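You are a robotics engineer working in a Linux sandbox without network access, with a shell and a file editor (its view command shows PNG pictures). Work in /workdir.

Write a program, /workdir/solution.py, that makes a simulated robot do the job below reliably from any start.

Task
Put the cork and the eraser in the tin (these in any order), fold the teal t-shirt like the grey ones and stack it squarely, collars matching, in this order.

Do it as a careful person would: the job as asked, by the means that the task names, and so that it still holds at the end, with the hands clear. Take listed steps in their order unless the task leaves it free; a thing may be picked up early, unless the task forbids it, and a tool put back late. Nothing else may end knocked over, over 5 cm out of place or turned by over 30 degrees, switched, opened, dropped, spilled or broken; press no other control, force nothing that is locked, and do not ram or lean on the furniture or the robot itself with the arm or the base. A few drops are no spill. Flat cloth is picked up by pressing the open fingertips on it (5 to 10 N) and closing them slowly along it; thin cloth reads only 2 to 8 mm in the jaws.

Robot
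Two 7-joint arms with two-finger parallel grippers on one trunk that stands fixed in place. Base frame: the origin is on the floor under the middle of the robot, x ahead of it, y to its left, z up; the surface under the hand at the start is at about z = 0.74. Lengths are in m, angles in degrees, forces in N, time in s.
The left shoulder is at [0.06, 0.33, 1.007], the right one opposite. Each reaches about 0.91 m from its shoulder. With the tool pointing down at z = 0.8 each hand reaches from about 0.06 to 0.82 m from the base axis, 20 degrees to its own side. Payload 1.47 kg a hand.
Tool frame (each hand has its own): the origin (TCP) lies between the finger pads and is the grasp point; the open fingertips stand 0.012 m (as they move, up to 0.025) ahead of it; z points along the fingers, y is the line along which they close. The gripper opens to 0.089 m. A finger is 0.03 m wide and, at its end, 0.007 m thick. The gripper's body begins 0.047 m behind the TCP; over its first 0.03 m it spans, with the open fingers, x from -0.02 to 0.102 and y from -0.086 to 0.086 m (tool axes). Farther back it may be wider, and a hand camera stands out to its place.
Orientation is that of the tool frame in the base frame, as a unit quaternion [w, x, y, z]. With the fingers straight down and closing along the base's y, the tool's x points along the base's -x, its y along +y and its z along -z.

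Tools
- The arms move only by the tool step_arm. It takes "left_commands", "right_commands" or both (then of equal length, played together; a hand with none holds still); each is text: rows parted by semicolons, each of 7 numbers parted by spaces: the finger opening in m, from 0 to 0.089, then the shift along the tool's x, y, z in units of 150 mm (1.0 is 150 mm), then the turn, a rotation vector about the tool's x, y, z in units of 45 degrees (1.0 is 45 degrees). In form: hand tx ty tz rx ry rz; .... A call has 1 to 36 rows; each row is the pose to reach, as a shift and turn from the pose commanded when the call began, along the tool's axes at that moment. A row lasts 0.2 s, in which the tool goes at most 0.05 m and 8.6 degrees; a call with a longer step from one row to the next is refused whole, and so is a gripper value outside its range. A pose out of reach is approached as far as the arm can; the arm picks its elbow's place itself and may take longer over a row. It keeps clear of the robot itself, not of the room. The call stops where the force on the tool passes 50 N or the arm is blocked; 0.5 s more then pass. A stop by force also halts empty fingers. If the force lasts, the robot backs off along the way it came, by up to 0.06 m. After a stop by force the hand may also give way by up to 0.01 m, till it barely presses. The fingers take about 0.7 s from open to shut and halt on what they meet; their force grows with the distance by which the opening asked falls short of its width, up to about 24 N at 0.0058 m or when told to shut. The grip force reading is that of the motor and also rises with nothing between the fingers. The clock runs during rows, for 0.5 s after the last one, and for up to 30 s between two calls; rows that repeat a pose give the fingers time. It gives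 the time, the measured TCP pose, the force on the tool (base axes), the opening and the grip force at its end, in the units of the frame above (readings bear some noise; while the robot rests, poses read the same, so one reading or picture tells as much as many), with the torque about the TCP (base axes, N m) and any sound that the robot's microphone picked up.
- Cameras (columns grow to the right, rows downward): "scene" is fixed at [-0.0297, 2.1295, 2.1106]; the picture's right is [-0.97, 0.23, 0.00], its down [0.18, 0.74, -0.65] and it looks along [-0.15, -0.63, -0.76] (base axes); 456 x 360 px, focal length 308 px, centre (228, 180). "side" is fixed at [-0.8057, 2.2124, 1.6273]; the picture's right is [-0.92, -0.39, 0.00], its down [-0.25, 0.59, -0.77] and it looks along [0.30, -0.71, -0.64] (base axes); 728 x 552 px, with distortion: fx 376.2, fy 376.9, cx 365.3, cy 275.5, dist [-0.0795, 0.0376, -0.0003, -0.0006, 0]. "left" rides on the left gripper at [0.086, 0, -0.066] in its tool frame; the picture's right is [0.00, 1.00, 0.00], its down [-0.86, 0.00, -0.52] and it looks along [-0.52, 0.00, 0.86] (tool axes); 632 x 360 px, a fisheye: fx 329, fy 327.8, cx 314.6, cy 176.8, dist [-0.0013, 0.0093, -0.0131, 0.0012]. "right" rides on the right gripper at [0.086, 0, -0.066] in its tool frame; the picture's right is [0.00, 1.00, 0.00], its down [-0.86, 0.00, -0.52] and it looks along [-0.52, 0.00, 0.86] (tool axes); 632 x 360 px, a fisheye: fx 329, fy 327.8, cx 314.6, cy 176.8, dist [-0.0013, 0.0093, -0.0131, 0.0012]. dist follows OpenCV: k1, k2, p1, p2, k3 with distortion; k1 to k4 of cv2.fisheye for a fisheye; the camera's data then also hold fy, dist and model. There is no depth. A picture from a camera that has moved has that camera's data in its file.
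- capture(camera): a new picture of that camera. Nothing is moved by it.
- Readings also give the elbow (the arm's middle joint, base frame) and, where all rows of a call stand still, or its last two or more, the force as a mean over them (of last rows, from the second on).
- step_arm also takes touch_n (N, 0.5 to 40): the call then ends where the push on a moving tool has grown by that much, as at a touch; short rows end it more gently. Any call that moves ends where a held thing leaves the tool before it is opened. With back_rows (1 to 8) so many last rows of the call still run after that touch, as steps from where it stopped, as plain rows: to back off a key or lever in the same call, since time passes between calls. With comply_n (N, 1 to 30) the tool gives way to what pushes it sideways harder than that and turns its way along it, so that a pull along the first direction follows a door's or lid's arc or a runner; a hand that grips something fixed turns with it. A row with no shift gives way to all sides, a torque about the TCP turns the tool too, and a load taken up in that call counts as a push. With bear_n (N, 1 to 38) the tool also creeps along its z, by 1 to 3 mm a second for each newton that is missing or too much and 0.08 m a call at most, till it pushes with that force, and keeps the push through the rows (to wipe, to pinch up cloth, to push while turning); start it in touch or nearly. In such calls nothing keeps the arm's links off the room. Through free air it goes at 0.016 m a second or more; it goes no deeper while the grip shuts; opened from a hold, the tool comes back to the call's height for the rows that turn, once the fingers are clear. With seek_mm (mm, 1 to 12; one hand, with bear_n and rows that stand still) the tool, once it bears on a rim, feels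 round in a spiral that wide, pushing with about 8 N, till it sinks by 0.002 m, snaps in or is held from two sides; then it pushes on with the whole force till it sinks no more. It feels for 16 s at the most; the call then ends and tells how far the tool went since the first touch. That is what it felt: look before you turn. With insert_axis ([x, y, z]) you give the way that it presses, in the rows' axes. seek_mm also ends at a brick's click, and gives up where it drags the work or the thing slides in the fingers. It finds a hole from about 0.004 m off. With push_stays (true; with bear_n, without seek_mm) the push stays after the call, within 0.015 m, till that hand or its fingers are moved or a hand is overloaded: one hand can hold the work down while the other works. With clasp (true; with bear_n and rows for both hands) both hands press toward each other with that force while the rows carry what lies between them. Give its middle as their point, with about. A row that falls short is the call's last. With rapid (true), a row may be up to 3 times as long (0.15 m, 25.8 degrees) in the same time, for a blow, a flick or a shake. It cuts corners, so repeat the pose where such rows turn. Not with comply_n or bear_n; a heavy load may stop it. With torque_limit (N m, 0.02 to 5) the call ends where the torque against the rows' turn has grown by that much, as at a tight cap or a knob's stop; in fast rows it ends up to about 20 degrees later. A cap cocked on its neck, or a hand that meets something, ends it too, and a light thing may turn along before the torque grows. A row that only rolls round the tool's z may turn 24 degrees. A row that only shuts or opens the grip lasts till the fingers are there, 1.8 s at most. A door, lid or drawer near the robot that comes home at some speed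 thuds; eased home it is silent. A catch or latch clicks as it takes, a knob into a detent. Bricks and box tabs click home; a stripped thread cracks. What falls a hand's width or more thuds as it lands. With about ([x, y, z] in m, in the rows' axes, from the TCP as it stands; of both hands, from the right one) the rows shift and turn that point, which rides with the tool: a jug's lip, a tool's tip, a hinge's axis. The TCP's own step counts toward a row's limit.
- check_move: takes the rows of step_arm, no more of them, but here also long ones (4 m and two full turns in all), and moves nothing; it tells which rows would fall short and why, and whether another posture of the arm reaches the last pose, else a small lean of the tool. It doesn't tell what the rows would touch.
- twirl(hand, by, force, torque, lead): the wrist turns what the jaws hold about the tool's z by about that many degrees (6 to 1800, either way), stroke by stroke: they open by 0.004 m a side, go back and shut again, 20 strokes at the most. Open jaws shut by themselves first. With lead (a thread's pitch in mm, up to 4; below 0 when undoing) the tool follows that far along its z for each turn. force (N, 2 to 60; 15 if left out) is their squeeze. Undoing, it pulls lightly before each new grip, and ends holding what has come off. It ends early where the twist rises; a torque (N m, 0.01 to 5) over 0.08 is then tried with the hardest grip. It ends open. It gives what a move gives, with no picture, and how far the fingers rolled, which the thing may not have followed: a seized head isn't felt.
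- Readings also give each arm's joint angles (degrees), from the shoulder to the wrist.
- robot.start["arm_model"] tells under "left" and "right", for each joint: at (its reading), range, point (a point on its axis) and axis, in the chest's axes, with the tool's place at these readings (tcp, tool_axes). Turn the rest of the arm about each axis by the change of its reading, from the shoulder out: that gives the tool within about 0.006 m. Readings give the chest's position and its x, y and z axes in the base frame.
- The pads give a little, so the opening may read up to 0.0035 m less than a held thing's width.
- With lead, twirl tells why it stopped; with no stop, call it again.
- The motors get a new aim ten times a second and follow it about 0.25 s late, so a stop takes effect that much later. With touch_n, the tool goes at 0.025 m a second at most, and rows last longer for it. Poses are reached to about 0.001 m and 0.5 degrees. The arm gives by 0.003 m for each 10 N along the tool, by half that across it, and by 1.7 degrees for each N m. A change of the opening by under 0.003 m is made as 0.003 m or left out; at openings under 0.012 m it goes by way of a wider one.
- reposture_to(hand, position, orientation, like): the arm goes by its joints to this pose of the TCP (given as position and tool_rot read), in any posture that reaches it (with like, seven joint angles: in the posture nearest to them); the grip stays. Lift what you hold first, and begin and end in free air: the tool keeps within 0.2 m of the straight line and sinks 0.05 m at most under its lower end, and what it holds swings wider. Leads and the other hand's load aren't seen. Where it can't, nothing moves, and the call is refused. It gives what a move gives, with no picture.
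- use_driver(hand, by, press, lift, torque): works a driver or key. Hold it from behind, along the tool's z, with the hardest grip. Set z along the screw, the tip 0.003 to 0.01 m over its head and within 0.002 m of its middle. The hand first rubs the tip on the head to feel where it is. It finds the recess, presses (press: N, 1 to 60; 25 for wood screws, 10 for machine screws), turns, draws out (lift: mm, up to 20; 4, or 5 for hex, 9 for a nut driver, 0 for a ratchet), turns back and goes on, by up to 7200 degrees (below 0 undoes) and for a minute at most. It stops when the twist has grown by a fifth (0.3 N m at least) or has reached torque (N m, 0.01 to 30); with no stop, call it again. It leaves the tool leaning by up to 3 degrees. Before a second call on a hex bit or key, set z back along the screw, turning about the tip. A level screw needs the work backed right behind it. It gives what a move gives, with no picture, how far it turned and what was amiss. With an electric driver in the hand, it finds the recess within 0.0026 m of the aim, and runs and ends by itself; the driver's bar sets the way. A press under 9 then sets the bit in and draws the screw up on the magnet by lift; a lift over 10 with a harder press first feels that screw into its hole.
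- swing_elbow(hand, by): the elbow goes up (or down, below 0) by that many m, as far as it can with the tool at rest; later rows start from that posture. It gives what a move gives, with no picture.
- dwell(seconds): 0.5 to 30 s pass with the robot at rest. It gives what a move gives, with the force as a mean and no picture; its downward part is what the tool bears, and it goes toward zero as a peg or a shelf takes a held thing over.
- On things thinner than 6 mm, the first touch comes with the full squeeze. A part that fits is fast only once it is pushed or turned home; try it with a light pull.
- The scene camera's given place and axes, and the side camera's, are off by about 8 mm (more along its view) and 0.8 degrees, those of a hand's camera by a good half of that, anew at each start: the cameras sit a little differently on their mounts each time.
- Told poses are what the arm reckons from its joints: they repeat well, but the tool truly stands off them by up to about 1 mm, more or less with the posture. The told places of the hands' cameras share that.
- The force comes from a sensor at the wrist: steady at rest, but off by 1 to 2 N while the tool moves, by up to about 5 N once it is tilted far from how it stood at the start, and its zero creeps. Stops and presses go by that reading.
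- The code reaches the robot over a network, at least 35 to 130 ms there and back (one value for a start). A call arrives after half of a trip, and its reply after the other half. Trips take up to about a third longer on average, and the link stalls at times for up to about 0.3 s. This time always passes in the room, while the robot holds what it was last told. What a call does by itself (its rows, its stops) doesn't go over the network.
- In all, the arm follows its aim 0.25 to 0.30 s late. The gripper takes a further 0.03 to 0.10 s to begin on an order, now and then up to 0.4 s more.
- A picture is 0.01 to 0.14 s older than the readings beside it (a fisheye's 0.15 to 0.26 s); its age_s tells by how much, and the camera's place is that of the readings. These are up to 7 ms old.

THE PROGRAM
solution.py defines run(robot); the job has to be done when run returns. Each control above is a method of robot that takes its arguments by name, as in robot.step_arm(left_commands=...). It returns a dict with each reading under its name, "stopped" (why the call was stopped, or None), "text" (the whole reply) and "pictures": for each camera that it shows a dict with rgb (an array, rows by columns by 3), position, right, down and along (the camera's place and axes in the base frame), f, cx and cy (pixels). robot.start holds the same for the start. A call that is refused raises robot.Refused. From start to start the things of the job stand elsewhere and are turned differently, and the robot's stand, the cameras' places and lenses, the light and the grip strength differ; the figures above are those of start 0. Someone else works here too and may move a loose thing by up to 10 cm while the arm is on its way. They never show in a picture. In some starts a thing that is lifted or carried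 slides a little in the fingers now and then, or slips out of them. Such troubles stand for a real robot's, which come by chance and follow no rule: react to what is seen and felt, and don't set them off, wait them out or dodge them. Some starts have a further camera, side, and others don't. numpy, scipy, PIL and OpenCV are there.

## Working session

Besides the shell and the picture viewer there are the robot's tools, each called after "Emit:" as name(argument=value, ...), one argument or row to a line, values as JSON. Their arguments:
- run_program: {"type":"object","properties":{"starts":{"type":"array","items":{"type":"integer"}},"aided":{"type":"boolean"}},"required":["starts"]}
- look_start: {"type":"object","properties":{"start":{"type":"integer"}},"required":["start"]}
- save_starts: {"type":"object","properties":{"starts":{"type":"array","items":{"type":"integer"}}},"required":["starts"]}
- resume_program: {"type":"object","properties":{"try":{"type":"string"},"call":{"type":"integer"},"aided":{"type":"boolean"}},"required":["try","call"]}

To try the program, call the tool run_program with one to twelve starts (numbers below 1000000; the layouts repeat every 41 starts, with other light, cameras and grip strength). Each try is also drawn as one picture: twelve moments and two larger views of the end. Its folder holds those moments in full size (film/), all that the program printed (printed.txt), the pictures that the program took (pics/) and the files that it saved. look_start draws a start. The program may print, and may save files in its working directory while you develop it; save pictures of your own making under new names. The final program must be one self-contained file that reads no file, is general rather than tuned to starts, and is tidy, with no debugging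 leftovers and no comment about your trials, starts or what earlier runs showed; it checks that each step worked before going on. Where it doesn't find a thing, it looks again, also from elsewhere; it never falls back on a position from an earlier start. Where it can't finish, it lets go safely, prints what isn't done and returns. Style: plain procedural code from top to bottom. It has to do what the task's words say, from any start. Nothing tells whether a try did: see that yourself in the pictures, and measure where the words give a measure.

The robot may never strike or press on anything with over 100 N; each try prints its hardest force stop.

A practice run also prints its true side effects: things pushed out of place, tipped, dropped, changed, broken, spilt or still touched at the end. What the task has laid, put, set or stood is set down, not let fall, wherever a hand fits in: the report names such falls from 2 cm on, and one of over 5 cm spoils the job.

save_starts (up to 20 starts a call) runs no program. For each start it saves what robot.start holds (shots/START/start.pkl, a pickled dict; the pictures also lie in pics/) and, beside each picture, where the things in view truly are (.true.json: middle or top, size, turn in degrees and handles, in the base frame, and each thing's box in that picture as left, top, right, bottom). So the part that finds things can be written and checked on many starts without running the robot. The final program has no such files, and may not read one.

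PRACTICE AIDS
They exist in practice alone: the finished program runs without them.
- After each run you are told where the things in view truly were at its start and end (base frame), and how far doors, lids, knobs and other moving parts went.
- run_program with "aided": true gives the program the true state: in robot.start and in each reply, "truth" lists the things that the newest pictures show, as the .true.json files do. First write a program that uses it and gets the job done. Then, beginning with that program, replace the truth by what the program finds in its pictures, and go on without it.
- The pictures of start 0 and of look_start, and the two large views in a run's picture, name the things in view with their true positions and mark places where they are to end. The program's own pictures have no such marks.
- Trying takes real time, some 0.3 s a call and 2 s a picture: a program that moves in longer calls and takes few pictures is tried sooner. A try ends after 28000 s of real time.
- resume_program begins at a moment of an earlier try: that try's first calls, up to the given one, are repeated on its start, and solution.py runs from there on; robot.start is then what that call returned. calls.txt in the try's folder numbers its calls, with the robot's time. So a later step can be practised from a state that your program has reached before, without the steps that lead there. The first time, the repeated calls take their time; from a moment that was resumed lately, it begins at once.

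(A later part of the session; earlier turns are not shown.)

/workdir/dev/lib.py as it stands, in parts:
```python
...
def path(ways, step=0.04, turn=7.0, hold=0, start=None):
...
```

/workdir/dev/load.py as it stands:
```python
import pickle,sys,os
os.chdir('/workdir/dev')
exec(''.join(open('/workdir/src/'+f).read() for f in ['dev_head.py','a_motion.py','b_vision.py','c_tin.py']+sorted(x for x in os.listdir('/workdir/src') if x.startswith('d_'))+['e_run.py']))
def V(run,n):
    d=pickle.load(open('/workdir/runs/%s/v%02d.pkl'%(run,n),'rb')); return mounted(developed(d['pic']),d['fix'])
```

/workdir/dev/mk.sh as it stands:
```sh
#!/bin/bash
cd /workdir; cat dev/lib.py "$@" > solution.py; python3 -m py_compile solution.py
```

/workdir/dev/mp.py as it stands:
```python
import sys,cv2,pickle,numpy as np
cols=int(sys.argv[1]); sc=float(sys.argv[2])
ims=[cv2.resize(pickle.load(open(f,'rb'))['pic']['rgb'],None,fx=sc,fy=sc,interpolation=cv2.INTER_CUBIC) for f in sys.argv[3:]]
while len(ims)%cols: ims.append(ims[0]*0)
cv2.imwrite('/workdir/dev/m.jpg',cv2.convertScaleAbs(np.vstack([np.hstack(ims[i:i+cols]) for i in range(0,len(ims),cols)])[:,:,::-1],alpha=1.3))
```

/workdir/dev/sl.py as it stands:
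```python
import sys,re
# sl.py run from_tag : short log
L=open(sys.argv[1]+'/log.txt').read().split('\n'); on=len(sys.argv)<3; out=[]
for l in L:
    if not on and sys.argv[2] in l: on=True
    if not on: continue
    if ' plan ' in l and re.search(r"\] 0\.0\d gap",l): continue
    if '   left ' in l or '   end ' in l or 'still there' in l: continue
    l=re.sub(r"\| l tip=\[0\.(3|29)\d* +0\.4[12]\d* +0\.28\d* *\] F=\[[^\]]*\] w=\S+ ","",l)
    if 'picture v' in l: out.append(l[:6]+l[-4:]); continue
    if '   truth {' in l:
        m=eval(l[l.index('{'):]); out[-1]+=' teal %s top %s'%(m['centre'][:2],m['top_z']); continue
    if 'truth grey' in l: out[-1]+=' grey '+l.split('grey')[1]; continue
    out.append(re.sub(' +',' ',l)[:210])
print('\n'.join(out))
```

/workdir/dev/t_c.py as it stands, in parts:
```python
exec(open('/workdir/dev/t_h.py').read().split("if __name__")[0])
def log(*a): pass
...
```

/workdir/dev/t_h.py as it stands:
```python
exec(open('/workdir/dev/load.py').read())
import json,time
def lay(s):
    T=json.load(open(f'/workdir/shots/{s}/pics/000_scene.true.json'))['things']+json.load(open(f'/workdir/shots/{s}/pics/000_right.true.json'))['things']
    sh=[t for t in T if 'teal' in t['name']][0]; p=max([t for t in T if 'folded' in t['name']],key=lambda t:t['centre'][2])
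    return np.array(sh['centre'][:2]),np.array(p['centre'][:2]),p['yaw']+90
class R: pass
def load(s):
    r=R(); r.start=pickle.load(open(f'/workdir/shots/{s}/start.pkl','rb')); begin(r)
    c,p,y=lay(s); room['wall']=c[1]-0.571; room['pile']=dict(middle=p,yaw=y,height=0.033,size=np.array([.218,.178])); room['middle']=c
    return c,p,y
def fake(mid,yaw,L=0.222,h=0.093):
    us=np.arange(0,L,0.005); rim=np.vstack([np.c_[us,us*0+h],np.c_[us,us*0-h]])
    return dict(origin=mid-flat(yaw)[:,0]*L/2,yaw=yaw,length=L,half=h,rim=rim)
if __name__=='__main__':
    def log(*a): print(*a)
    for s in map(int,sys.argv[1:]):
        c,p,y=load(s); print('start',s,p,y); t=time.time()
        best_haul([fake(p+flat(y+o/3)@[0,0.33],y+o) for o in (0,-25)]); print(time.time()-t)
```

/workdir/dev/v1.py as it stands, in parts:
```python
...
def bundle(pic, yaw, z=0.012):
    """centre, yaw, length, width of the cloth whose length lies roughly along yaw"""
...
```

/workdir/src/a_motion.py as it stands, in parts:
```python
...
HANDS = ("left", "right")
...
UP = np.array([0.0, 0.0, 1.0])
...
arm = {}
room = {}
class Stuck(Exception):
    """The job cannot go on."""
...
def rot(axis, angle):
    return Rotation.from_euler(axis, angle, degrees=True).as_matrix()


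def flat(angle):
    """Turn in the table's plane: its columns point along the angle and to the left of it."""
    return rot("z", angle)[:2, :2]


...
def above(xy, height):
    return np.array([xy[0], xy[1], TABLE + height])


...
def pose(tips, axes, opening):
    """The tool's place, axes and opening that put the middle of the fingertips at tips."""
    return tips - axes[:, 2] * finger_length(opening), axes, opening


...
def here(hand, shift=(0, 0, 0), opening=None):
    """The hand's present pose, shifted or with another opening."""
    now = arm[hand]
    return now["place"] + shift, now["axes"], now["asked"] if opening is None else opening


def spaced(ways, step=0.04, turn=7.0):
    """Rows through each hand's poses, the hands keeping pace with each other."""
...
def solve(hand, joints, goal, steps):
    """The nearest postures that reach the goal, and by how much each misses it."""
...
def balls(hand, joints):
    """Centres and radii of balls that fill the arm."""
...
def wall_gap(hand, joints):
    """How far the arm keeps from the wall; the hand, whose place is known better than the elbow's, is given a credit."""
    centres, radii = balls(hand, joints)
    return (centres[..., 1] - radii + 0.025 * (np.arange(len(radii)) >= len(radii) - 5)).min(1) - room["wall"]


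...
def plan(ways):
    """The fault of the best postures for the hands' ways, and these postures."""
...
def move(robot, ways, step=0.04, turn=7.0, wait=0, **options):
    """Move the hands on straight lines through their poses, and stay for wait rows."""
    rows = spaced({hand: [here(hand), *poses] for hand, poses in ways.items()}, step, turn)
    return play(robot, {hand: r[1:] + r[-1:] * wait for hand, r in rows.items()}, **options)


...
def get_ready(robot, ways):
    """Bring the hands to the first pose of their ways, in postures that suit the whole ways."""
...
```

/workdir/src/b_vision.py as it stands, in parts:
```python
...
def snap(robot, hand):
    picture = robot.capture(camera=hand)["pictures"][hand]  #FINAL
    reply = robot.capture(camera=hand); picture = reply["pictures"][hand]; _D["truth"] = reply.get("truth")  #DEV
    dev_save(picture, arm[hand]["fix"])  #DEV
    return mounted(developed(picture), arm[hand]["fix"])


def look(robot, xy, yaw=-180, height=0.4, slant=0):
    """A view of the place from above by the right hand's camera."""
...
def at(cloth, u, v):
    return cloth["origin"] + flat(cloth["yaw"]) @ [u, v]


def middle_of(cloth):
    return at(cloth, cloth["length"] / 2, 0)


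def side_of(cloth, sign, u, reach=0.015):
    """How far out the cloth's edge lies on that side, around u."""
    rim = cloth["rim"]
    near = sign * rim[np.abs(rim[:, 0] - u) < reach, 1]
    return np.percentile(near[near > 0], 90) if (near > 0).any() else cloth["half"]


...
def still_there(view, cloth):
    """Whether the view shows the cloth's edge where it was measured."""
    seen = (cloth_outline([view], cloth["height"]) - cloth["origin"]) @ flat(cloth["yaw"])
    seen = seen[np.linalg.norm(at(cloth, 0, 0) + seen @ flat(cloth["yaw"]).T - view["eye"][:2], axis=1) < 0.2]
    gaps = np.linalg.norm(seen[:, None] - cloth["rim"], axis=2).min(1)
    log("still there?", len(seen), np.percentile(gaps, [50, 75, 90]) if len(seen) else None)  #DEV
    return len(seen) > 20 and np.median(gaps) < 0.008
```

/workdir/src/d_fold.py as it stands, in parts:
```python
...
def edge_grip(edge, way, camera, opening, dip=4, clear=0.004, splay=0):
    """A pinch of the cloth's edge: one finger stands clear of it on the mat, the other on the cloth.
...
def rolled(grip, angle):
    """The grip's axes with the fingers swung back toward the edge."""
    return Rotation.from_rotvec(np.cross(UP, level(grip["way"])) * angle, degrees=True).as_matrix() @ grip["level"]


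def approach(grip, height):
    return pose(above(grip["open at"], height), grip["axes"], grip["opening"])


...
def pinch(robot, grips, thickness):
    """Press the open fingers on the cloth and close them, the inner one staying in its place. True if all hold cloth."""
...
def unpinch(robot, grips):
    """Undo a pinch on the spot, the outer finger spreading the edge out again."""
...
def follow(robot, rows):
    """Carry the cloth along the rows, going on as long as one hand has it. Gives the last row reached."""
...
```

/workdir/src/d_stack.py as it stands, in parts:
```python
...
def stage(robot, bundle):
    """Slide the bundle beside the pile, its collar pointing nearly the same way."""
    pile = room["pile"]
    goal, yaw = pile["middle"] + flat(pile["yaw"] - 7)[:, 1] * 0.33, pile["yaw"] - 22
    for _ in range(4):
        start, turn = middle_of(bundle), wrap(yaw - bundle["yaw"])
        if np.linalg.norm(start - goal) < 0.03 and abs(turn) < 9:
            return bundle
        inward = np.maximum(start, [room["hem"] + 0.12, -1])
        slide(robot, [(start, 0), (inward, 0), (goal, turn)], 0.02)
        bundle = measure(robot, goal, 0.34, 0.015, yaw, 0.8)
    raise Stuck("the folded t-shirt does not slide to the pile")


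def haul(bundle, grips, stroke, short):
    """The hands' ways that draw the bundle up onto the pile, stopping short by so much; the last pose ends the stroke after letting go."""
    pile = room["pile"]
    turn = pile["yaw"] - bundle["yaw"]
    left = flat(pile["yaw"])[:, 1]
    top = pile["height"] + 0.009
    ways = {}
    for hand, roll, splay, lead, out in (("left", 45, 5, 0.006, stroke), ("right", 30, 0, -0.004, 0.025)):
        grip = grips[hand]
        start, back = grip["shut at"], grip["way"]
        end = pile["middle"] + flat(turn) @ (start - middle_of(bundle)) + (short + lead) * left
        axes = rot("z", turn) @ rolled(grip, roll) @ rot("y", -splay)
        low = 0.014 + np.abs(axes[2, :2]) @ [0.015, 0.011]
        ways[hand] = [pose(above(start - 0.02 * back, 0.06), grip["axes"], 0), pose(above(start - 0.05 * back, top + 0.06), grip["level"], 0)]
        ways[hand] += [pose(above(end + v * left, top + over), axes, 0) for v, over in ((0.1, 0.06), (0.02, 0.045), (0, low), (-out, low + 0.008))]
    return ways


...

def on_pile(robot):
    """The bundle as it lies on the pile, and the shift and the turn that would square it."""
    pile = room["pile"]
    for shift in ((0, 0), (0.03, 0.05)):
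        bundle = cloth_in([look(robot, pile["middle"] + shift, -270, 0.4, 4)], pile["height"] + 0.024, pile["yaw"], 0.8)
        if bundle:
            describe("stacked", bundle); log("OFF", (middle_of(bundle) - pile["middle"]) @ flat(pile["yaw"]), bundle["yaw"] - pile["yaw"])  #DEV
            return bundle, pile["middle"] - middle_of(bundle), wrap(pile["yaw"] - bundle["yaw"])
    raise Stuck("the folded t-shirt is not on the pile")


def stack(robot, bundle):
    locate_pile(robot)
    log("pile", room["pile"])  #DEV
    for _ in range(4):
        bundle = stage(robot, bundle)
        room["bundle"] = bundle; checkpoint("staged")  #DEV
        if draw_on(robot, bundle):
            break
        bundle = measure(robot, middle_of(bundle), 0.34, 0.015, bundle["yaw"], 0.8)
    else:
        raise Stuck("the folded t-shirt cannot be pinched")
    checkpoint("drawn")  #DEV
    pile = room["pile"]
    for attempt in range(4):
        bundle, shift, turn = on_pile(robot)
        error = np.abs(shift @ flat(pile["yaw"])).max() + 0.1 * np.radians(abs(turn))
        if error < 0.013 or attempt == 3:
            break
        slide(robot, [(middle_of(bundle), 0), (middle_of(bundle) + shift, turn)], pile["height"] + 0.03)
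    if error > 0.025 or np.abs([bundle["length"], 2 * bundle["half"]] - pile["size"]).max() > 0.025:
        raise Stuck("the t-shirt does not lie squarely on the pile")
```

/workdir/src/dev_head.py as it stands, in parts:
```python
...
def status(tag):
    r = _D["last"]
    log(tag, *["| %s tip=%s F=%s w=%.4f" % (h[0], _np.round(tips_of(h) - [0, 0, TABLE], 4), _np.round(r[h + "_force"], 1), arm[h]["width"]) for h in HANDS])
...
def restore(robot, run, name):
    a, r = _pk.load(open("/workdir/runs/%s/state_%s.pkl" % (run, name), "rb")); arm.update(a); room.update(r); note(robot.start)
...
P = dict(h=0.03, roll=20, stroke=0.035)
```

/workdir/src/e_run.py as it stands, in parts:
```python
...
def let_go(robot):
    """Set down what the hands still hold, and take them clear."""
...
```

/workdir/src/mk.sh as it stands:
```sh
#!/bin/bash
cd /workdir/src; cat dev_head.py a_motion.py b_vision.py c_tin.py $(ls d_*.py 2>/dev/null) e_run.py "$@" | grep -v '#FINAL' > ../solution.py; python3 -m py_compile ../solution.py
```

View /workdir/dev/m.jpg

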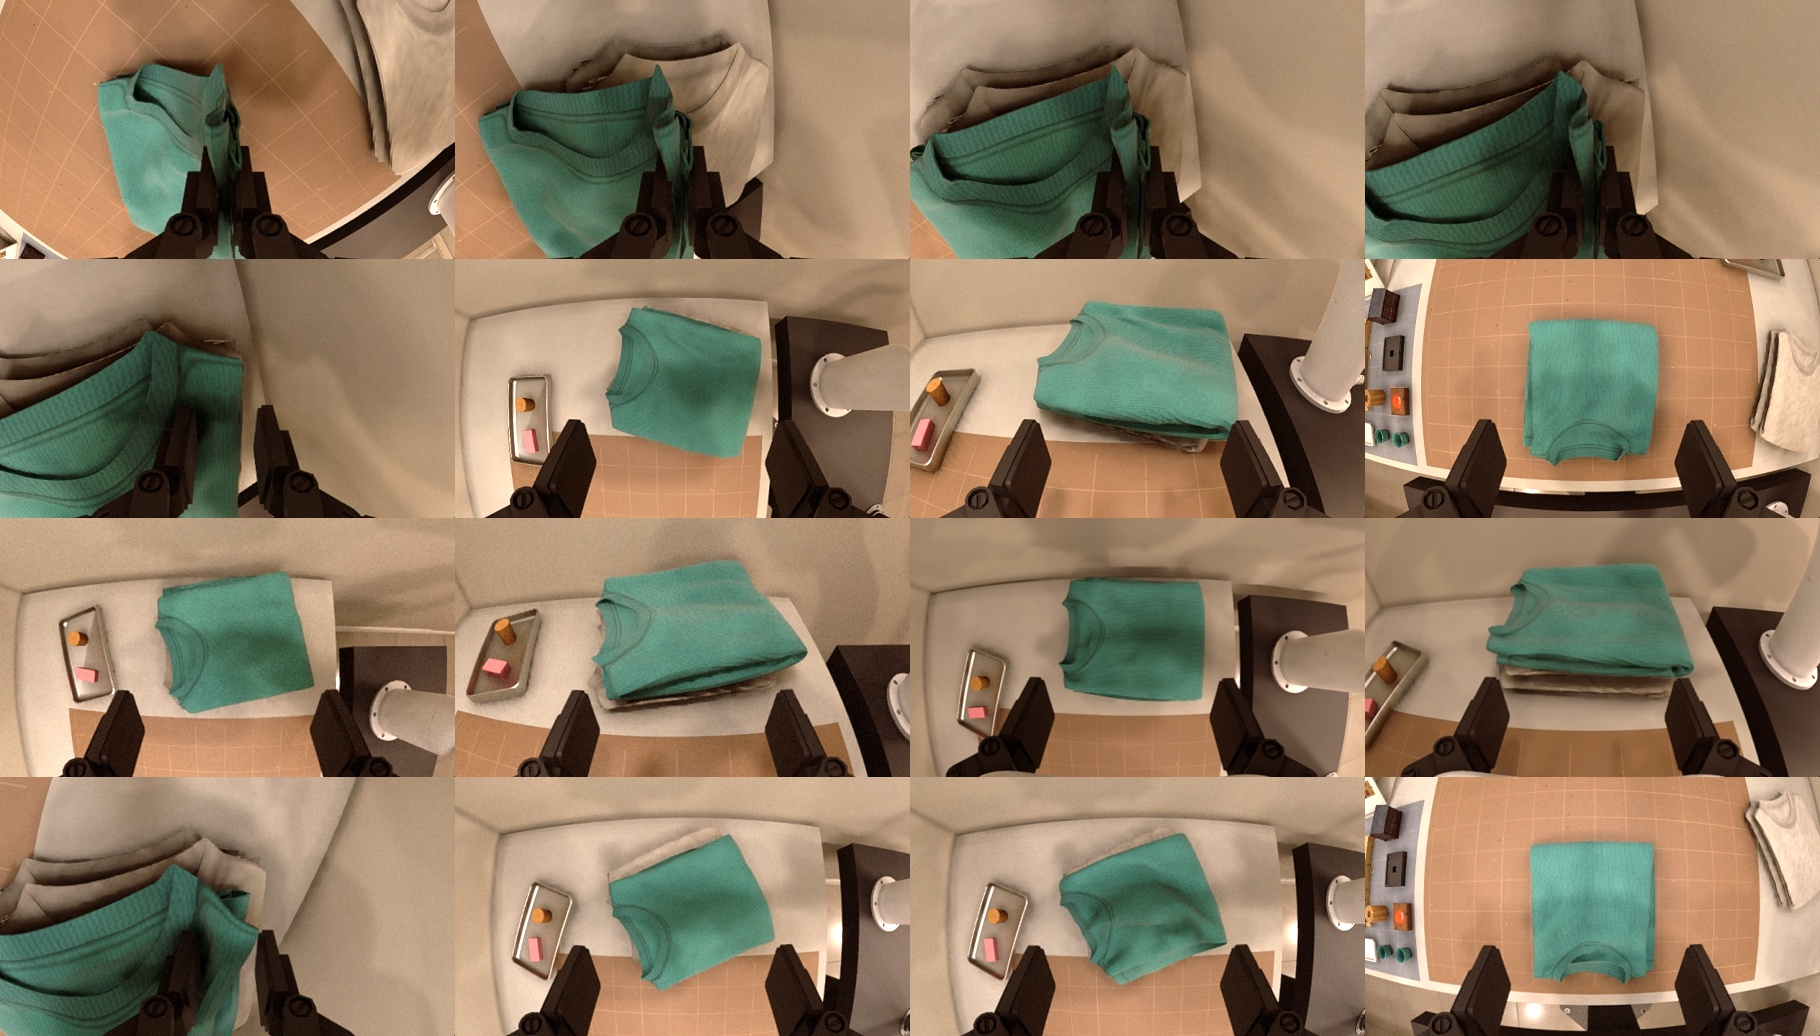

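```bash
cd /workdir; cat > dev/t_g.py <<'E'
exec(open('/workdir/dev/t_h.py').read().split("if __name__")[0])
def log(*a): pass
D=dict(lr=45,ls=5,lg=15,ly=0,rr=30,rs=0,ry=0,ul=0.032,ur=0.048,stroke=0.012,off=-22,H=0.125)
def build(p,y,q):
    b=fake(p+flat(y+q['off']/3)@[0,0.33],y+q['off'],0.218,0.092)
    along,left=flat(b['yaw']).T
    spots={"left":(q['ul'],-along,q['lg']),"right":(b["length"]-q['ur'],along,0)}
    grips={h:edge_grip(at(b,u,-0.092),left,c,0.054,8,0.005,s) for h,(u,c,s) in spots.items()}
    pile=room['pile']; turn=pile['yaw']-b['yaw']; left=flat(pile['yaw'])[:,1]; top=pile['height']+0.009; ways={}
    for hand,roll,splay,yo,lead,out in (("left",q['lr'],q['ls'],q['ly'],0.006,q['stroke']),("right",q['rr'],q['rs'],q['ry'],-0.004,0.025)):
        g=grips[hand]; start,back=g['shut at'],g['way']
        end=pile['middle']+flat(turn)@(start-middle_of(b))+lead*left
        axes=rot('z',turn+yo)@rolled(g,roll)@rot('y',-splay); low=0.014+np.abs(axes[2,:2])@[0.015,0.011]
        w=[approach(g,0.1),approach(g,0),pose(above(start-0.02*back,0.06),g['axes'],0),pose(above(start-0.07*back,top+q['H']),g['level'],0)]
        w+=[pose(above(end+v*left,top+o),axes,0) for v,o in ((0.1,q['H']),(0.04,0.085),(0.01,0.045),(0,low),(-out,low+0.008))]
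        w.append((w[-1][0]+0.03*UP-0.04*axes[:,2],axes,0))
        ways[hand]=w
    return ways
def detail(ways,j):
    rows=spaced(ways,0.05,10); P={}
    for h in HANDS:
        q=j[h][None]; path=[]
        for r in rows[h]: q=solve(h,q,r,3)[0]; path.append(q[0])
        P[h]=np.array(path)
    a,b=balls('left',P['left']),balls('right',P['right'])
    g=np.linalg.norm(a[0][:,:,None]-b[0][:,None],axis=3)-a[1][:,None]-b[1]
    i=np.unravel_index(g.argmin(),g.shape)
    return 'row %d/%d L%d R%d lwall %.3f'%(i[0],len(g),i[1],i[2],wall_gap('left',P['left']).min()),P
if __name__=='__main__':
    for s in range(41):
        c,p,y=load(s); w=build(p,y,D); f,j=plan(w)
        print(s,np.round(p,2),y,'%.2f'%f,room['why'],detail(w,j)[0] if j else '')
E
time python3 dev/t_g.py; grep -n " 248\.[0-9] s" runs/037_start11/calls.txt;  grep -n " 293\.[0-9] s" runs/037_start15/calls.txt; grep -n " 265\.[0-9] s" runs/037_start19/calls.txt
```

```text
0 [ 0.43 -0.43] 2.0 0.10 gap 0.032 wall 0.061 faults 0.00 0.00 row 2/23 L11 R10 lwall 0.101
1 [ 0.46 -0.33] -1.0 0.00 gap 0.036 wall 0.043 faults 0.00 0.00 row 3/23 L11 R10 lwall 0.152
2 [ 0.44 -0.42] -5.0 0.00 gap 0.039 wall 0.041 faults 0.00 0.00 row 0/23 L11 R10 lwall 0.128
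3 [ 0.45 -0.42] 4.0 0.21 gap 0.028 wall 0.067 faults 0.00 0.00 row 8/23 L11 R7 lwall 0.101
4 [ 0.39 -0.37] -3.0 0.51 gap 0.018 wall 0.062 faults 0.00 0.00 row 3/23 L11 R7 lwall 0.118
5 [ 0.4  -0.41] -2.0 0.00 gap 0.035 wall 0.058 faults 0.00 0.00 row 0/22 L11 R10 lwall 0.124
6 [ 0.38 -0.42] 2.0 0.08 gap 0.032 wall 0.060 faults 0.00 0.00 row 3/23 L11 R10 lwall 0.106
7 [ 0.5  -0.42] 1.0 0.00 gap 0.036 wall 0.041 faults 0.00 0.00 row 0/23 L11 R10 lwall 0.114
8 [ 0.44 -0.37] 0.0 0.00 gap 0.040 wall 0.052 faults 0.00 0.00 row 0/23 L11 R10 lwall 0.161
9 [ 0.44 -0.38] 2.0 0.22 gap 0.029 wall 0.039 faults 0.00 0.04 row 2/23 L11 R7 lwall 0.102
10 [ 0.43 -0.35] -4.0 0.19 gap 0.029 wall 0.047 faults 0.00 0.00 row 3/23 L11 R7 lwall 0.137
11 [ 0.36 -0.33] -18.0 0.09 gap 0.032 wall 0.082 faults 0.00 0.00 row 3/23 L11 R10 lwall 0.186
12 [ 0.47 -0.33] -6.0 0.00 gap 0.038 wall 0.048 faults 0.00 0.00 row 3/23 L11 R10 lwall 0.168
13 [ 0.39 -0.37] -1.0 0.55 gap 0.017 wall 0.068 faults 0.00 0.00 row 3/23 L11 R7 lwall 0.117
14 [ 0.4  -0.37] -3.0 0.66 gap 0.013 wall 0.066 faults 0.00 0.00 row 2/23 L11 R7 lwall 0.122
15 [ 0.53 -0.34] 25.0 1.00 gap 0.002 wall 0.054 faults 0.00 0.00 row 7/22 L11 R7 lwall 0.082
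16 [ 0.39 -0.43] 1.0 0.09 gap 0.032 wall 0.059 faults 0.00 0.00 row 3/23 L11 R10 lwall 0.104
17 [ 0.5  -0.37] 1.0 0.07 gap 0.033 wall 0.044 faults 0.00 0.00 row 3/23 L11 R10 lwall 0.113
18 [ 0.39 -0.37] 3.0 0.97 gap 0.036 wall 0.016 faults 0.00 0.97 row 1/23 L11 R10 lwall 0.103
19 [ 0.4  -0.47] 8.0 4.44 gap 0.021 wall 0.055 faults 4.02 0.00 row 21/22 L10 R0 lwall 0.107
20 [ 0.38 -0.34] 12.0 0.77 gap 0.028 wall 0.026 faults 0.00 0.57 row 8/23 L11 R7 lwall 0.120
21 [ 0.44 -0.42] 1.0 0.09 gap 0.032 wall 0.063 faults 0.00 0.00 row 3/23 L11 R10 lwall 0.106
22 [ 0.4  -0.41] 7.0 0.10 gap 0.032 wall 0.051 faults 0.00 0.00 row 2/23 L11 R10 lwall 0.110
23 [ 0.41 -0.37] -2.0 0.72 gap 0.011 wall 0.069 faults 0.00 0.00 row 0/22 L11 R7 lwall 0.121
24 [ 0.43 -0.34] 7.0 0.62 gap 0.034 wall 0.026 faults 0.00 0.57 row 3/23 L11 R10 lwall 0.126
25 [ 0.45 -0.42] -1.0 0.01 gap 0.035 wall 0.053 faults 0.00 0.00 row 0/23 L11 R10 lwall 0.117
26 [ 0.34 -0.38] 0.0 0.35 gap 0.033 wall 0.033 faults 0.00 0.30 row 20/23 L11 R0 lwall 0.107
27 [ 0.5  -0.38] -2.0 0.00 gap 0.040 wall 0.058 faults 0.00 0.00 row 0/22 L11 R10 lwall 0.161
28 [ 0.42 -0.39] 8.0 0.09 gap 0.032 wall 0.068 faults 0.00 0.00 row 2/22 L11 R10 lwall 0.130
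29 [ 0.44 -0.42] 3.0 0.14 gap 0.030 wall 0.065 faults 0.00 0.00 row 8/23 L11 R7 lwall 0.102
30 [ 0.36 -0.31] -7.0 0.17 gap 0.032 wall 0.039 faults 0.00 0.07 row 3/23 L11 R10 lwall 0.187
31 [ 0.39 -0.37] 1.0 0.93 gap 0.038 wall 0.017 faults 0.00 0.93 row 0/23 L11 R10 lwall 0.112
32 [ 0.48 -0.33] -4.0 0.00 gap 0.036 wall 0.050 faults 0.00 0.00 row 3/23 L11 R10 lwall 0.157
33 [ 0.41 -0.34] -10.0 0.22 gap 0.028 wall 0.070 faults 0.00 0.00 row 3/23 L11 R7 lwall 0.164
34 [ 0.4  -0.37] 1.0 0.59 gap 0.015 wall 0.070 faults 0.00 0.00 row 2/23 L11 R7 lwall 0.113
35 [ 0.44 -0.46] -3.0 0.12 gap 0.031 wall 0.076 faults 0.00 0.00 row 8/23 L11 R7 lwall 0.132
36 [ 0.5  -0.34] 1.0 0.04 gap 0.034 wall 0.052 faults 0.00 0.00 row 3/23 L11 R10 lwall 0.141
37 [ 0.4  -0.36] -5.0 0.49 gap 0.019 wall 0.064 faults 0.00 0.00 row 3/23 L11 R7 lwall 0.130
38 [ 0.45 -0.37] 1.0 0.16 gap 0.030 wall 0.048 faults 0.00 0.00 row 2/23 L11 R7 lwall 0.113
39 [ 0.37 -0.36] -3.0 0.78 gap 0.042 wall 0.021 faults 0.00 0.78 row 0/23 L11 R10 lwall 0.133
40 [ 0.44 -0.42] 1.0 0.09 gap 0.032 wall 0.063 faults 0.00 0.00 row 3/23 L11 R10 lwall 0.106
128:128 248.0 s step_arm
129:129 248.1 s capture
150:150 293.7 s step_arm
151:151 293.8 s capture
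139:139 265.5 s step_arm
140:140 265.6 s capture
real	0m6.068s
user	0m6.033s
sys	0m0.132s
```

```bash
cd /workdir; sed -i 's/"right":(b\["length"\]-q\[.ur.\],along,0)/"right":(b["length"]-q["ur"],along,q["rg"])/; s/D=dict(lr=45/D=dict(rg=0,dirf=-7,dist=0.33,lr=45/; s/flat(y+q\[.off.\]\/3)@\[0,0.33\]/flat(y+q["dirf"])@[0,q["dist"]]/' dev/t_g.py; cat > dev/t_g2.py <<'E'
exec(open('/workdir/dev/t_g.py').read().split("if __name__=='__main__':\n    for s in range(41)")[0])
S=[4,11,13,14,15,18,19,20,23,24,26,31,35,39]
ST={}
for s in S:
    c,p,y=load(s); ST[s]=(p,y,{h:dict(arm[h]) for h in HANDS},dict(room))
def ev(q):
    out=[]
    for s in S:
        p,y,a,r=ST[s]; arm.update(a); room.update(r); out.append(min(plan(build(p,y,q))[0],9))
    return np.array(out)
if __name__=='__main__':
    print(S); base=dict(D); base.update(eval(sys.argv[1]) if len(sys.argv)>1 else {})
    e=ev(base); print('base',np.round(e,1),'%.2f'%e.sum())
    for k,d in dict(rg=8,lg=7,lr=6,ls=8,ly=10,rr=10,rs=8,ry=10,off=10,dirf=10,dist=0.03,ur=0.01).items():
        for sg in (-1,1):
            q=dict(base); q[k]+=sg*d; e=ev(q); print(k,q[k],np.round(e,1),'%.2f'%e.sum())
E
python3 dev/t_g2.py
```

```text
[4, 11, 13, 14, 15, 18, 19, 20, 23, 24, 26, 31, 35, 39]
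base [0.5 0.1 0.5 0.6 1.  1.  4.4 0.8 0.7 0.6 0.4 0.9 0.1 0.6] 12.23
rg -8 [1.5 0.3 1.4 1.2 1.5 1.7 5.2 1.2 1.2 1.4 1.  1.5 1.  0.8] 20.79
rg 8 [0.  0.  0.  0.  0.1 0.  4.4 0.5 0.  0.  0.9 0.  0.  0. ] 6.07
lg 8 [1.2 0.9 1.3 1.4 1.7 1.9 2.7 1.6 1.4 1.4 1.2 1.8 1.  1.1] 20.51
lg 22 [0.  0.  0.  0.  0.2 0.8 8.2 0.9 0.  0.  0.9 0.7 0.  0. ] 11.66
lr 39 [0.5 0.1 0.5 0.6 1.  1.  9.  0.8 0.7 0.6 0.6 0.9 0.1 0.6] 17.04
lr 51 [0.5 0.1 0.5 0.6 1.  1.  0.3 0.8 0.7 0.6 0.3 0.9 0.1 0.6] 8.03
ls -3 [0.5 0.1 0.5 0.6 1.  1.  1.8 0.8 0.7 0.6 0.3 0.9 0.1 0.6] 9.51
ls 13 [0.5 0.1 0.5 0.6 1.  1.2 6.5 1.1 0.7 0.6 1.2 1.  0.1 0.6] 15.68
ly -10 [0.5 0.1 0.5 0.6 1.  1.  0.2 0.8 0.7 0.6 0.3 0.9 0.1 0.6] 7.92
ly 10 [0.5 0.1 0.5 0.6 1.  1.2 9.  1.  0.7 0.6 1.3 1.  0.1 0.6] 18.24
rr 20 [1.1 0.1 1.1 0.6 1.  1.1 4.4 0.9 1.1 0.9 0.3 1.1 0.1 0.5] 14.32
rr 40 [0.5 0.1 0.5 0.5 0.9 0.6 4.4 1.  0.3 0.1 0.6 0.5 0.1 0.6] 10.76
rs -8 [0.5 0.1 0.5 0.6 1.1 0.8 4.4 0.5 0.7 0.7 0.1 0.5 0.1 0.1] 10.65
rs 8 [0.5 0.1 0.5 0.5 1.  0.7 4.4 0.6 0.3 0.1 0.9 0.7 0.1 0.7] 11.15
ry -10 [0.5 0.1 0.5 0.6 1.  0.8 4.4 0.6 0.6 0.1 0.7 0.8 0.1 0.8] 11.73
ry 10 [0.5 0.1 0.5 0.6 1.  1.  4.4 0.5 0.7 0.7 0.1 0.5 0.1 0.3] 10.94
off -32 [0.9 0.  0.9 0.9 0.3 0.9 4.4 0.5 0.2 0.4 0.1 0.9 0.  0.8] 11.24
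off -12 [1.  0.5 1.1 1.  1.5 1.2 4.7 1.2 1.  1.  0.8 1.  0.6 0.8] 17.39
dirf -17 [0.7 0.4 0.8 0.8 1.1 0.8 4.8 0.6 0.9 0.6 0.5 0.8 0.  0.6] 13.35
dirf 3 [0.9 1.2 0.9 0.9 1.1 1.  4.4 0.9 0.8 0.6 0.4 0.9 0.1 0.8] 14.81
dist 0.30000000000000004 [0.9 0.3 0.9 0.6 1.2 1.  4.4 0.9 0.6 0.6 0.6 0.9 0.3 0.8] 14.12
dist 0.36 [0.6 0.1 0.7 0.5 0.8 0.5 4.4 0.6 0.5 0.5 0.1 0.6 0.  0.2] 10.02
ur 0.038 [0.4 0.  0.4 0.5 0.8 0.6 4.4 0.7 0.6 0.  0.6 0.9 0.  0.2] 10.16
ur 0.058 [1.1 0.4 1.1 0.7 1.1 1.2 4.4 0.8 0.8 0.9 0.5 1.1 0.3 0.7] 15.15
```

```bash
cd /workdir; python3 dev/t_g2.py "dict(rg=8,lr=50,ls=0,ly=-5,off=-25,stroke=0.02)"
```

```text
[4, 11, 13, 14, 15, 18, 19, 20, 23, 24, 26, 31, 35, 39]
base [0.  0.  0.  0.  0.  0.  1.6 0.6 0.  0.  0.7 0.  0.  0. ] 2.86
rg 0 [1.  0.7 0.9 0.3 0.8 0.9 2.3 0.6 0.4 0.6 0.3 0.9 0.  0.8] 10.61
rg 16 [0.  0.  0.  0.  0.  0.  1.6 0.  0.  0.  0.7 0.  0.  0. ] 2.33
lg 8 [0.6 0.  0.5 0.3 0.8 0.6 1.8 0.6 0.  0.  0.9 0.6 0.  0.5] 7.03
lg 22 [0.  0.  0.  0.  0.  0.  1.4 0.4 0.  0.  0.1 0.  0.  0. ] 2.00
lr 44 [0.  0.  0.  0.  0.  0.  6.2 0.6 0.  0.  0.7 0.  0.  0. ] 7.47
lr 56 [0.  0.  0.  0.  0.  0.  0.  0.6 0.  0.  0.7 0.  0.  0. ] 1.26
ls -8 [0.  0.  0.  0.  0.  0.  1.7 0.6 0.  0.  0.7 0.  0.  0. ] 2.98
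ls 8 [0.  0.  0.  0.  0.  0.  1.5 0.6 0.  0.  0.7 0.  0.  0. ] 2.78
ly -15 [0.  0.  0.  0.  0.  0.  1.8 0.6 0.  0.  0.7 0.  0.  0. ] 3.03
ly 5 [0.  0.  0.  0.  0.  0.  3.1 0.6 0.  0.  0.7 0.  0.  0. ] 4.33
rr 20 [0.  0.  0.  0.  0.1 1.  1.6 0.8 0.  0.  0.7 1.  0.  0.7] 5.90
rr 40 [0.  0.  0.  0.1 0.  0.  2.5 0.2 0.  0.  0.7 0.  0.  0. ] 3.44
rs -8 [0.  0.  0.  0.  0.1 0.  1.8 0.4 0.  0.  0.4 0.  0.  0. ] 2.70
rs 8 [0.  0.  0.  0.  0.  0.  1.6 0.4 0.  0.  0.7 0.  0.  0. ] 2.70
ry -10 [0.  0.  0.  0.  0.  0.  1.6 0.4 0.  0.  0.7 0.  0.  0. ] 2.68
ry 10 [0.  0.  0.  0.  0.1 0.  1.8 0.6 0.  0.  0.5 0.  0.  0. ] 3.11
off -35 [0.2 0.7 0.  0.  0.  0.4 1.6 0.3 0.  0.  0.  0.2 0.  0.1] 3.32
off -15 [0.  0.  0.  0.  0.5 0.2 1.8 0.5 0.  0.  0.9 0.2 0.  0.1] 4.27
dirf -17 [0.  0.  0.  0.  0.1 0.  1.8 0.2 0.  0.  0.  0.  0.  0. ] 2.07
dirf 3 [0.4 4.6 0.5 0.5 0.  0.7 1.7 0.6 0.5 0.3 0.5 0.5 0.  0.2] 10.99
dist 0.30000000000000004 [0.  0.  0.  0.  0.2 0.7 1.7 0.6 0.  0.  0.9 0.  0.  0.7] 4.80
dist 0.36 [0.  0.  0.  0.  0.  0.  1.7 0.2 0.  0.  0.5 0.  0.  0. ] 2.39
ur 0.038 [0.  0.  0.  0.  0.  0.  1.6 0.5 0.  0.  0.7 0.  0.  0. ] 2.83
ur 0.058 [0.  0.  0.  0.  0.2 0.  1.8 0.6 0.1 0.  0.6 0.  0.  0. ] 3.42
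```

```bash
cd /workdir/src; python3 - <<'E'
s=open('d_stack.py').read()
a=s.index('def haul'); b=s.index('def on_pile')
s=s[:a]+'''def haul(bundle, grips, roll, stroke):
    """The hands' ways that lift the bundle over the pile's edge and draw it out on top.

    The left hand leans by roll to reach; the last two poses stroke the pinched edge out and leave it.
    """
    pile = room["pile"]
    turn = pile["yaw"] - bundle["yaw"]
    left = flat(pile["yaw"])[:, 1]
    top = pile["height"] + 0.009
    ways = {}
    for hand, angle, lead, out in (("left", roll, 0.005, stroke), ("right", 32, -0.004, 0.025)):
        grip = grips[hand]
        start, back = grip["shut at"], grip["way"]
        end = pile["middle"] + flat(turn) @ (start - middle_of(bundle)) + lead * left
        axes = rot("z", turn) @ rolled(grip, angle)
        low = 0.014 + np.abs(axes[2, :2]) @ [0.015, 0.011] + max(angle - 45, 0) * 0.0007
        path = ((0.1, P["H"]), (0.04, 0.7 * P["H"]), (0.012, 0.045), (0, low), (-out, low + 0.008))
        way = [pose(above(start - 0.02 * back, 0.06), grip["axes"], 0), pose(above(start - 0.07 * back, top + P["H"]), grip["level"], 0)]
        way += [pose(above(end + v * left, top + over), axes, 0) for v, over in path]
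        ways[hand] = way + [(way[-1][0] + 0.03 * UP - 0.04 * axes[:, 2], axes, 0)]
    return ways


def draw_on(robot, bundle):
    """Pinch the bundle's side with both hands and draw it onto the pile. False if it has not left the mat."""
    along, left = flat(bundle["yaw"]).T
    spots = {"left": (0.032, -along, 17), "right": (bundle["length"] - 0.048, along, 10)}
    grips = {hand: edge_grip(at(bundle, u, -side_of(bundle, -1, u)), left, camera, 0.054, 8, 0.005, splay) for hand, (u, camera, splay) in spots.items()}
    options = []
    for roll, stroke in ((44, 0.02), (49, 0.02), (49, 0.008), (54, 0.008), (58, 0)):
        ways = haul(bundle, grips, roll, stroke)
        whole = {hand: [approach(grips[hand], 0.1), approach(grips[hand], 0), *ways[hand]] for hand in HANDS}
        options.append((plan(whole)[0] + 0.1 * len(options), ways, whole))
    log("haul", [round(option[0], 2) for option in options])  #DEV
    _, ways, whole = min(options, key=lambda option: option[0])
    get_ready(robot, whole)
    if not still_there(snap(robot, "right"), bundle):
        return False
    if not pinch(robot, grips, 0.018):
        unpinch(robot, grips)
        return False
    for first, last in ((0, 2), (2, 3), (3, 6)):
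        rows = spaced({hand: [here(hand), *way[first:last]] for hand, way in ways.items()}, 0.015, 5)
        follow(robot, {hand: r[1:] for hand, r in rows.items()})
        status("hauled"); snap(robot, "right")  #DEV
    move(robot, {hand: [here(hand, 0.007 * UP, 0.03)] for hand in HANDS}, wait=3)
    for way, step in (({hand: way[-2] for hand, way in ways.items()}, 0.01), ({hand: way[-1] for hand, way in ways.items()}, 0.015)):
        move(robot, {hand: [(place, axes, 0.03)] for hand, (place, axes, _) in way.items()}, step=step)
    status("stroked"); snap(robot, "right")  #DEV
    move(robot, {"left": [here("left", (0, 0.3, 0.08))]})
    return True


'''+s[b:]
a=s.index('    pile = room["pile"]\n    for attempt in range(4):')
s=s[:a]+'''    bundle, shift, turn = on_pile(robot)
    error = np.abs(shift @ flat(room["pile"]["yaw"])).max() + 0.1 * np.radians(abs(turn))
    if error > 0.025 or np.abs([bundle["length"], 2 * bundle["half"]] - room["pile"]["size"]).max() > 0.025:
        raise Stuck("the t-shirt does not lie squarely on the pile")
'''
s=s.replace('flat(pile["yaw"] - 7)[:, 1] * 0.33, pile["yaw"] - 22','flat(pile["yaw"] - 13)[:, 1] * 0.34, pile["yaw"] - 25')
open('d_stack.py','w').write(s)
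E
sed -i 's/^P = .*/P = dict(H=0.125)/' dev_head.py
cat > x7.py <<'E'
def run(robot):
    restore(robot, RUN, "staged")
    draw_on(robot, room["bundle"]); on_pile(robot)
    look(robot, room["pile"]["middle"], -270, 0.22, 45)
    let_go(robot)
E
echo 'RUN="037_start11"' > xr.py; ./mk.sh xr.py x7.py
```

```text
(no output)
```

Emit:
resume_program(
  try="037_start11",
  call=129,
  aided=true,
)

```text
start 11: the program ran to its end; ended at 299 s after 26 calls; force stops 0; side effects: none; picture: runs/038_start11/film.png
truly, at the start (base frame, m): cork middle [0.32, -0.166, 0.757], turned -106.0 degrees; tin top [0.652, -0.258, 0.744], turned -89.0 degrees; eraser middle [0.432, 0.353, 0.748], turned -26.0 degrees; teal t-shirt middle [0.471, 0.07, 0.742], its own corners (two of the hem, then the upper outer ends) [[0.24, -0.097, 0.742], [0.24, 0.236, 0.742], [0.586, 0.322, 0.743], [0.586, -0.182, 0.743]], the middle of its top edge [0.674, 0.07, 0.742], 100% lying open; folded grey t-shirt middle [0.364, -0.332, 0.771], turned -108.0 degrees; folded grey t-shirt middle [0.373, -0.33, 0.75], turned -111.0 degrees; tin middle [0.652, -0.258, 0.75], turned -89.0 degrees; palette middle [0.343, 0.433, 0.749], turned -90.0 degrees; model cradle middle [0.436, 0.46, 0.747], turned -90.0 degrees
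truly, at the end (base frame, m): cork middle [0.653, -0.288, 0.761], turned -135.0 degrees; tin top [0.652, -0.258, 0.744], turned -89.0 degrees; eraser middle [0.649, -0.219, 0.752], turned -81.0 degrees; teal t-shirt middle [0.351, -0.324, 0.793], its own corners (two of the hem, then the upper outer ends) [[0.455, -0.31, 0.792], [0.433, -0.405, 0.791], [0.389, -0.296, 0.798], [0.38, -0.248, 0.807]], the middle of its top edge [0.458, -0.363, 0.784], 30% lying open; folded grey t-shirt middle [0.364, -0.332, 0.771], turned -108.0 degrees; folded grey t-shirt middle [0.373, -0.33, 0.75], turned -111.0 degrees; thimble cup middle [0.27, 0.431, 0.753], turned -90.0 degrees; wooden painting handle middle [0.348, 0.503, 0.768], turned -90.0 degrees; palette middle [0.343, 0.433, 0.749], turned -90.0 degrees; thimble cup middle [0.27, 0.493, 0.753], turned -90.0 degrees; model cradle middle [0.436, 0.46, 0.747], turned -90.0 degrees; purple brush middle [0.324, 0.616, 0.756], turned 1.0 degrees; coal store middle [0.532, 0.49, 0.774], turned -90.0 degrees; drip tray middle [0.265, 0.629, 0.746], turned -90.0 degrees; tin middle [0.652, -0.258, 0.75], turned -89.0 degrees
```

```bash
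cd /workdir; R=$(ls -d runs/* | tail -1); python3 dev/sl.py $R; python3 dev/mp.py 3 0.9 $R/v0[2-9].pkl
```

```text
 248.1 haul [0.27, 0.1, 0.2, 0.3, 0.4]
 256.8 v01 teal [0.487, -0.024] top 0.775 grey  [0.364, -0.332, 0.771] -108.0
 261.3 pressed | l tip=[ 0.3851 -0.0341 0.0084] F=[-1.8 0.9 5. ] w=0.0541 | r tip=[ 0.4881 -0.1295 0.0067] F=[-3. -0.7 9.1] w=0.0549
 263.9 pinched | l tip=[ 0.4052 -0.0182 0.0096] F=[-1.1 -1.6 7.1] w=0.0081 | r tip=[ 0.5073 -0.1117 0.0095] F=[-1.8 -1.4 6.8] w=0.0073
 267.0 hauled | l tip=[ 0.3523 -0.0622 0.1591] F=[ 1.7 -1.9 -0.5] w=0.0081 | r tip=[ 0.4567 -0.1628 0.1591] F=[-1.6 1.4 -0.6] w=0.0068
 267.0 v02 teal [0.406, -0.101] top 0.934 grey  [0.364, -0.332, 0.771] -108.0
 270.5 hauled | l tip=[ 0.3029 -0.259 0.1623] F=[ 3.9 -0.4 0.5] w=0.0073 | r tip=[ 0.4413 -0.305 0.1641] F=[-2. 0.7 -0.4] w=0.0068
 270.5 v03 teal [0.373, -0.256] top 0.929 grey  [0.364, -0.332, 0.771] -108.0
 273.4 hauled | l tip=[ 0.2737 -0.3546 0.0655] F=[ 4.2 -0.4 0.4] w=0.0073 | r tip=[ 0.4119 -0.4016 0.0595] F=[-2.3 0.8 1. ] w=0.0068
 273.4 v04 teal [0.354, -0.317] top 0.828 grey  [0.364, -0.332, 0.771] -108.0
 277.7 stroked | l tip=[ 0.2654 -0.3437 0.1288] F=[ 2. -0.2 0.4] w=0.0304 | r tip=[ 0.4174 -0.4068 0.1304] F=[ 0. -0.2 0.3] w=0.0299
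 277.7 v05 teal [0.351, -0.324] top 0.82 grey  [0.364, -0.332, 0.771] -108.0
 289.6 v06 teal [0.351, -0.324] top 0.82 grey  [0.364, -0.332, 0.771] -108.0
 289.6 stacked [ 0.2533 -0.2954] yaw -17.0 len 0.2311 half 0.1037
 289.6 OFF [-0.0021 0.0037] -0.09808098212142013
 292.7 v07 teal [0.351, -0.324] top 0.82 grey  [0.364, -0.332, 0.771] -108.0
```

View /workdir/dev/m.jpg

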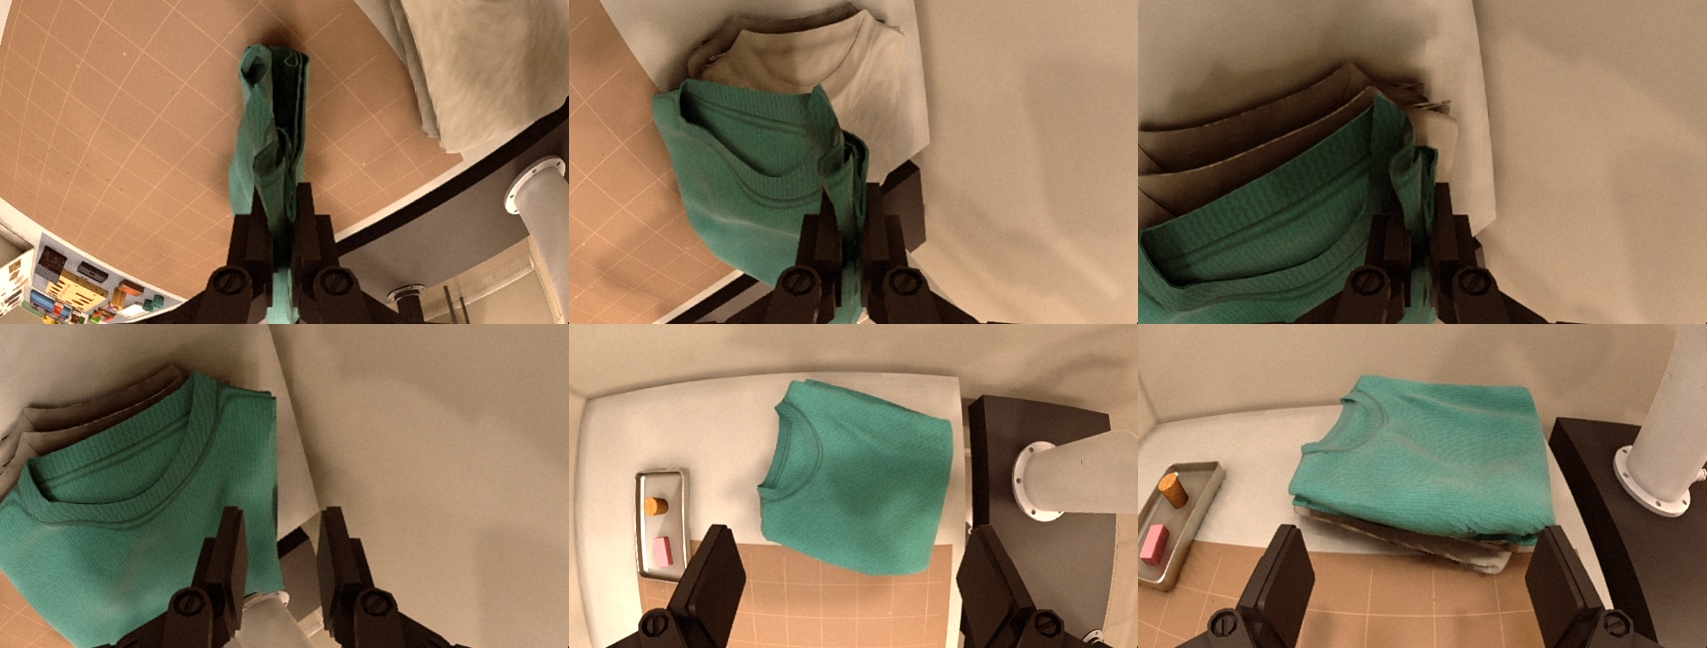

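```bash
cd /workdir/src; python3 - <<'E'
s=open('d_stack.py').read()
s=s.replace('''    for first, last in ((0, 2), (2, 3), (3, 6)):
        rows = spaced({hand: [here(hand), *way[first:last]] for hand, way in ways.items()}, 0.015, 5)
        follow(robot, {hand: r[1:] for hand, r in rows.items()})
        status("hauled"); snap(robot, "right")  #DEV
''','''    rows = spaced({hand: [here(hand), *way[:-2]] for hand, way in ways.items()}, P["step"], 6)
    follow(robot, {hand: r[1:] for hand, r in rows.items()})
    status("hauled %d" % len(rows["left"])); snap(robot, "right")  #DEV
''')
s=s.replace('''path = ((0.1, P["H"]), (0.04, 0.7 * P["H"]), (0.012, 0.045),''','''path = ((0.13, P["H"]), (0.06, P["H"]), (0.012, 0.05),''')
s=s.replace('''pose(above(start - 0.07 * back, top + P["H"]), grip["level"], 0)]''','''pose(above(start - 0.06 * back, top + 0.055), grip["level"], 0)]''')
open('d_stack.py','w').write(s)
E
sed -i 's/^P = .*/P = dict(H=0.09, step=0.022)/' dev_head.py;  ./mk.sh xr.py x7.py
```

```text
(no output)
```

Emit:
resume_program(
  try="037_start11",
  call=129,
  aided=true,
)

```text
start 11: the program ran to its end; ended at 290 s after 22 calls; force stops 0; side effects: none; picture: runs/039_start11/film.png
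truly, at the start (base frame, m): cork middle [0.32, -0.166, 0.757], turned -106.0 degrees; tin top [0.652, -0.258, 0.744], turned -89.0 degrees; eraser middle [0.432, 0.353, 0.748], turned -26.0 degrees; teal t-shirt middle [0.471, 0.07, 0.742], its own corners (two of the hem, then the upper outer ends) [[0.24, -0.097, 0.742], [0.24, 0.236, 0.742], [0.586, 0.322, 0.743], [0.586, -0.182, 0.743]], the middle of its top edge [0.674, 0.07, 0.742], 100% lying open; folded grey t-shirt middle [0.364, -0.332, 0.771], turned -108.0 degrees; folded grey t-shirt middle [0.373, -0.33, 0.75], turned -111.0 degrees; tin middle [0.652, -0.258, 0.75], turned -89.0 degrees; palette middle [0.343, 0.433, 0.749], turned -90.0 degrees; model cradle middle [0.436, 0.46, 0.747], turned -90.0 degrees
truly, at the end (base frame, m): cork middle [0.653, -0.288, 0.761], turned -135.0 degrees; tin top [0.652, -0.258, 0.744], turned -89.0 degrees; eraser middle [0.649, -0.219, 0.752], turned -81.0 degrees; teal t-shirt middle [0.353, -0.332, 0.793], its own corners (two of the hem, then the upper outer ends) [[0.461, -0.328, 0.792], [0.429, -0.411, 0.791], [0.378, -0.304, 0.802], [0.372, -0.282, 0.805]], the middle of its top edge [0.458, -0.366, 0.788], 29% lying open; folded grey t-shirt middle [0.364, -0.332, 0.771], turned -108.0 degrees; folded grey t-shirt middle [0.373, -0.33, 0.75], turned -111.0 degrees; thimble cup middle [0.27, 0.431, 0.753], turned -90.0 degrees; wooden painting handle middle [0.348, 0.503, 0.768], turned -90.0 degrees; palette middle [0.343, 0.433, 0.749], turned -90.0 degrees; thimble cup middle [0.27, 0.493, 0.753], turned -90.0 degrees; model cradle middle [0.436, 0.46, 0.747], turned -90.0 degrees; purple brush middle [0.324, 0.616, 0.756], turned 1.0 degrees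; coal store middle [0.532, 0.49, 0.774], turned -90.0 degrees; drip tray middle [0.265, 0.629, 0.746], turned -90.0 degrees; tin middle [0.652, -0.258, 0.75], turned -89.0 degrees
```

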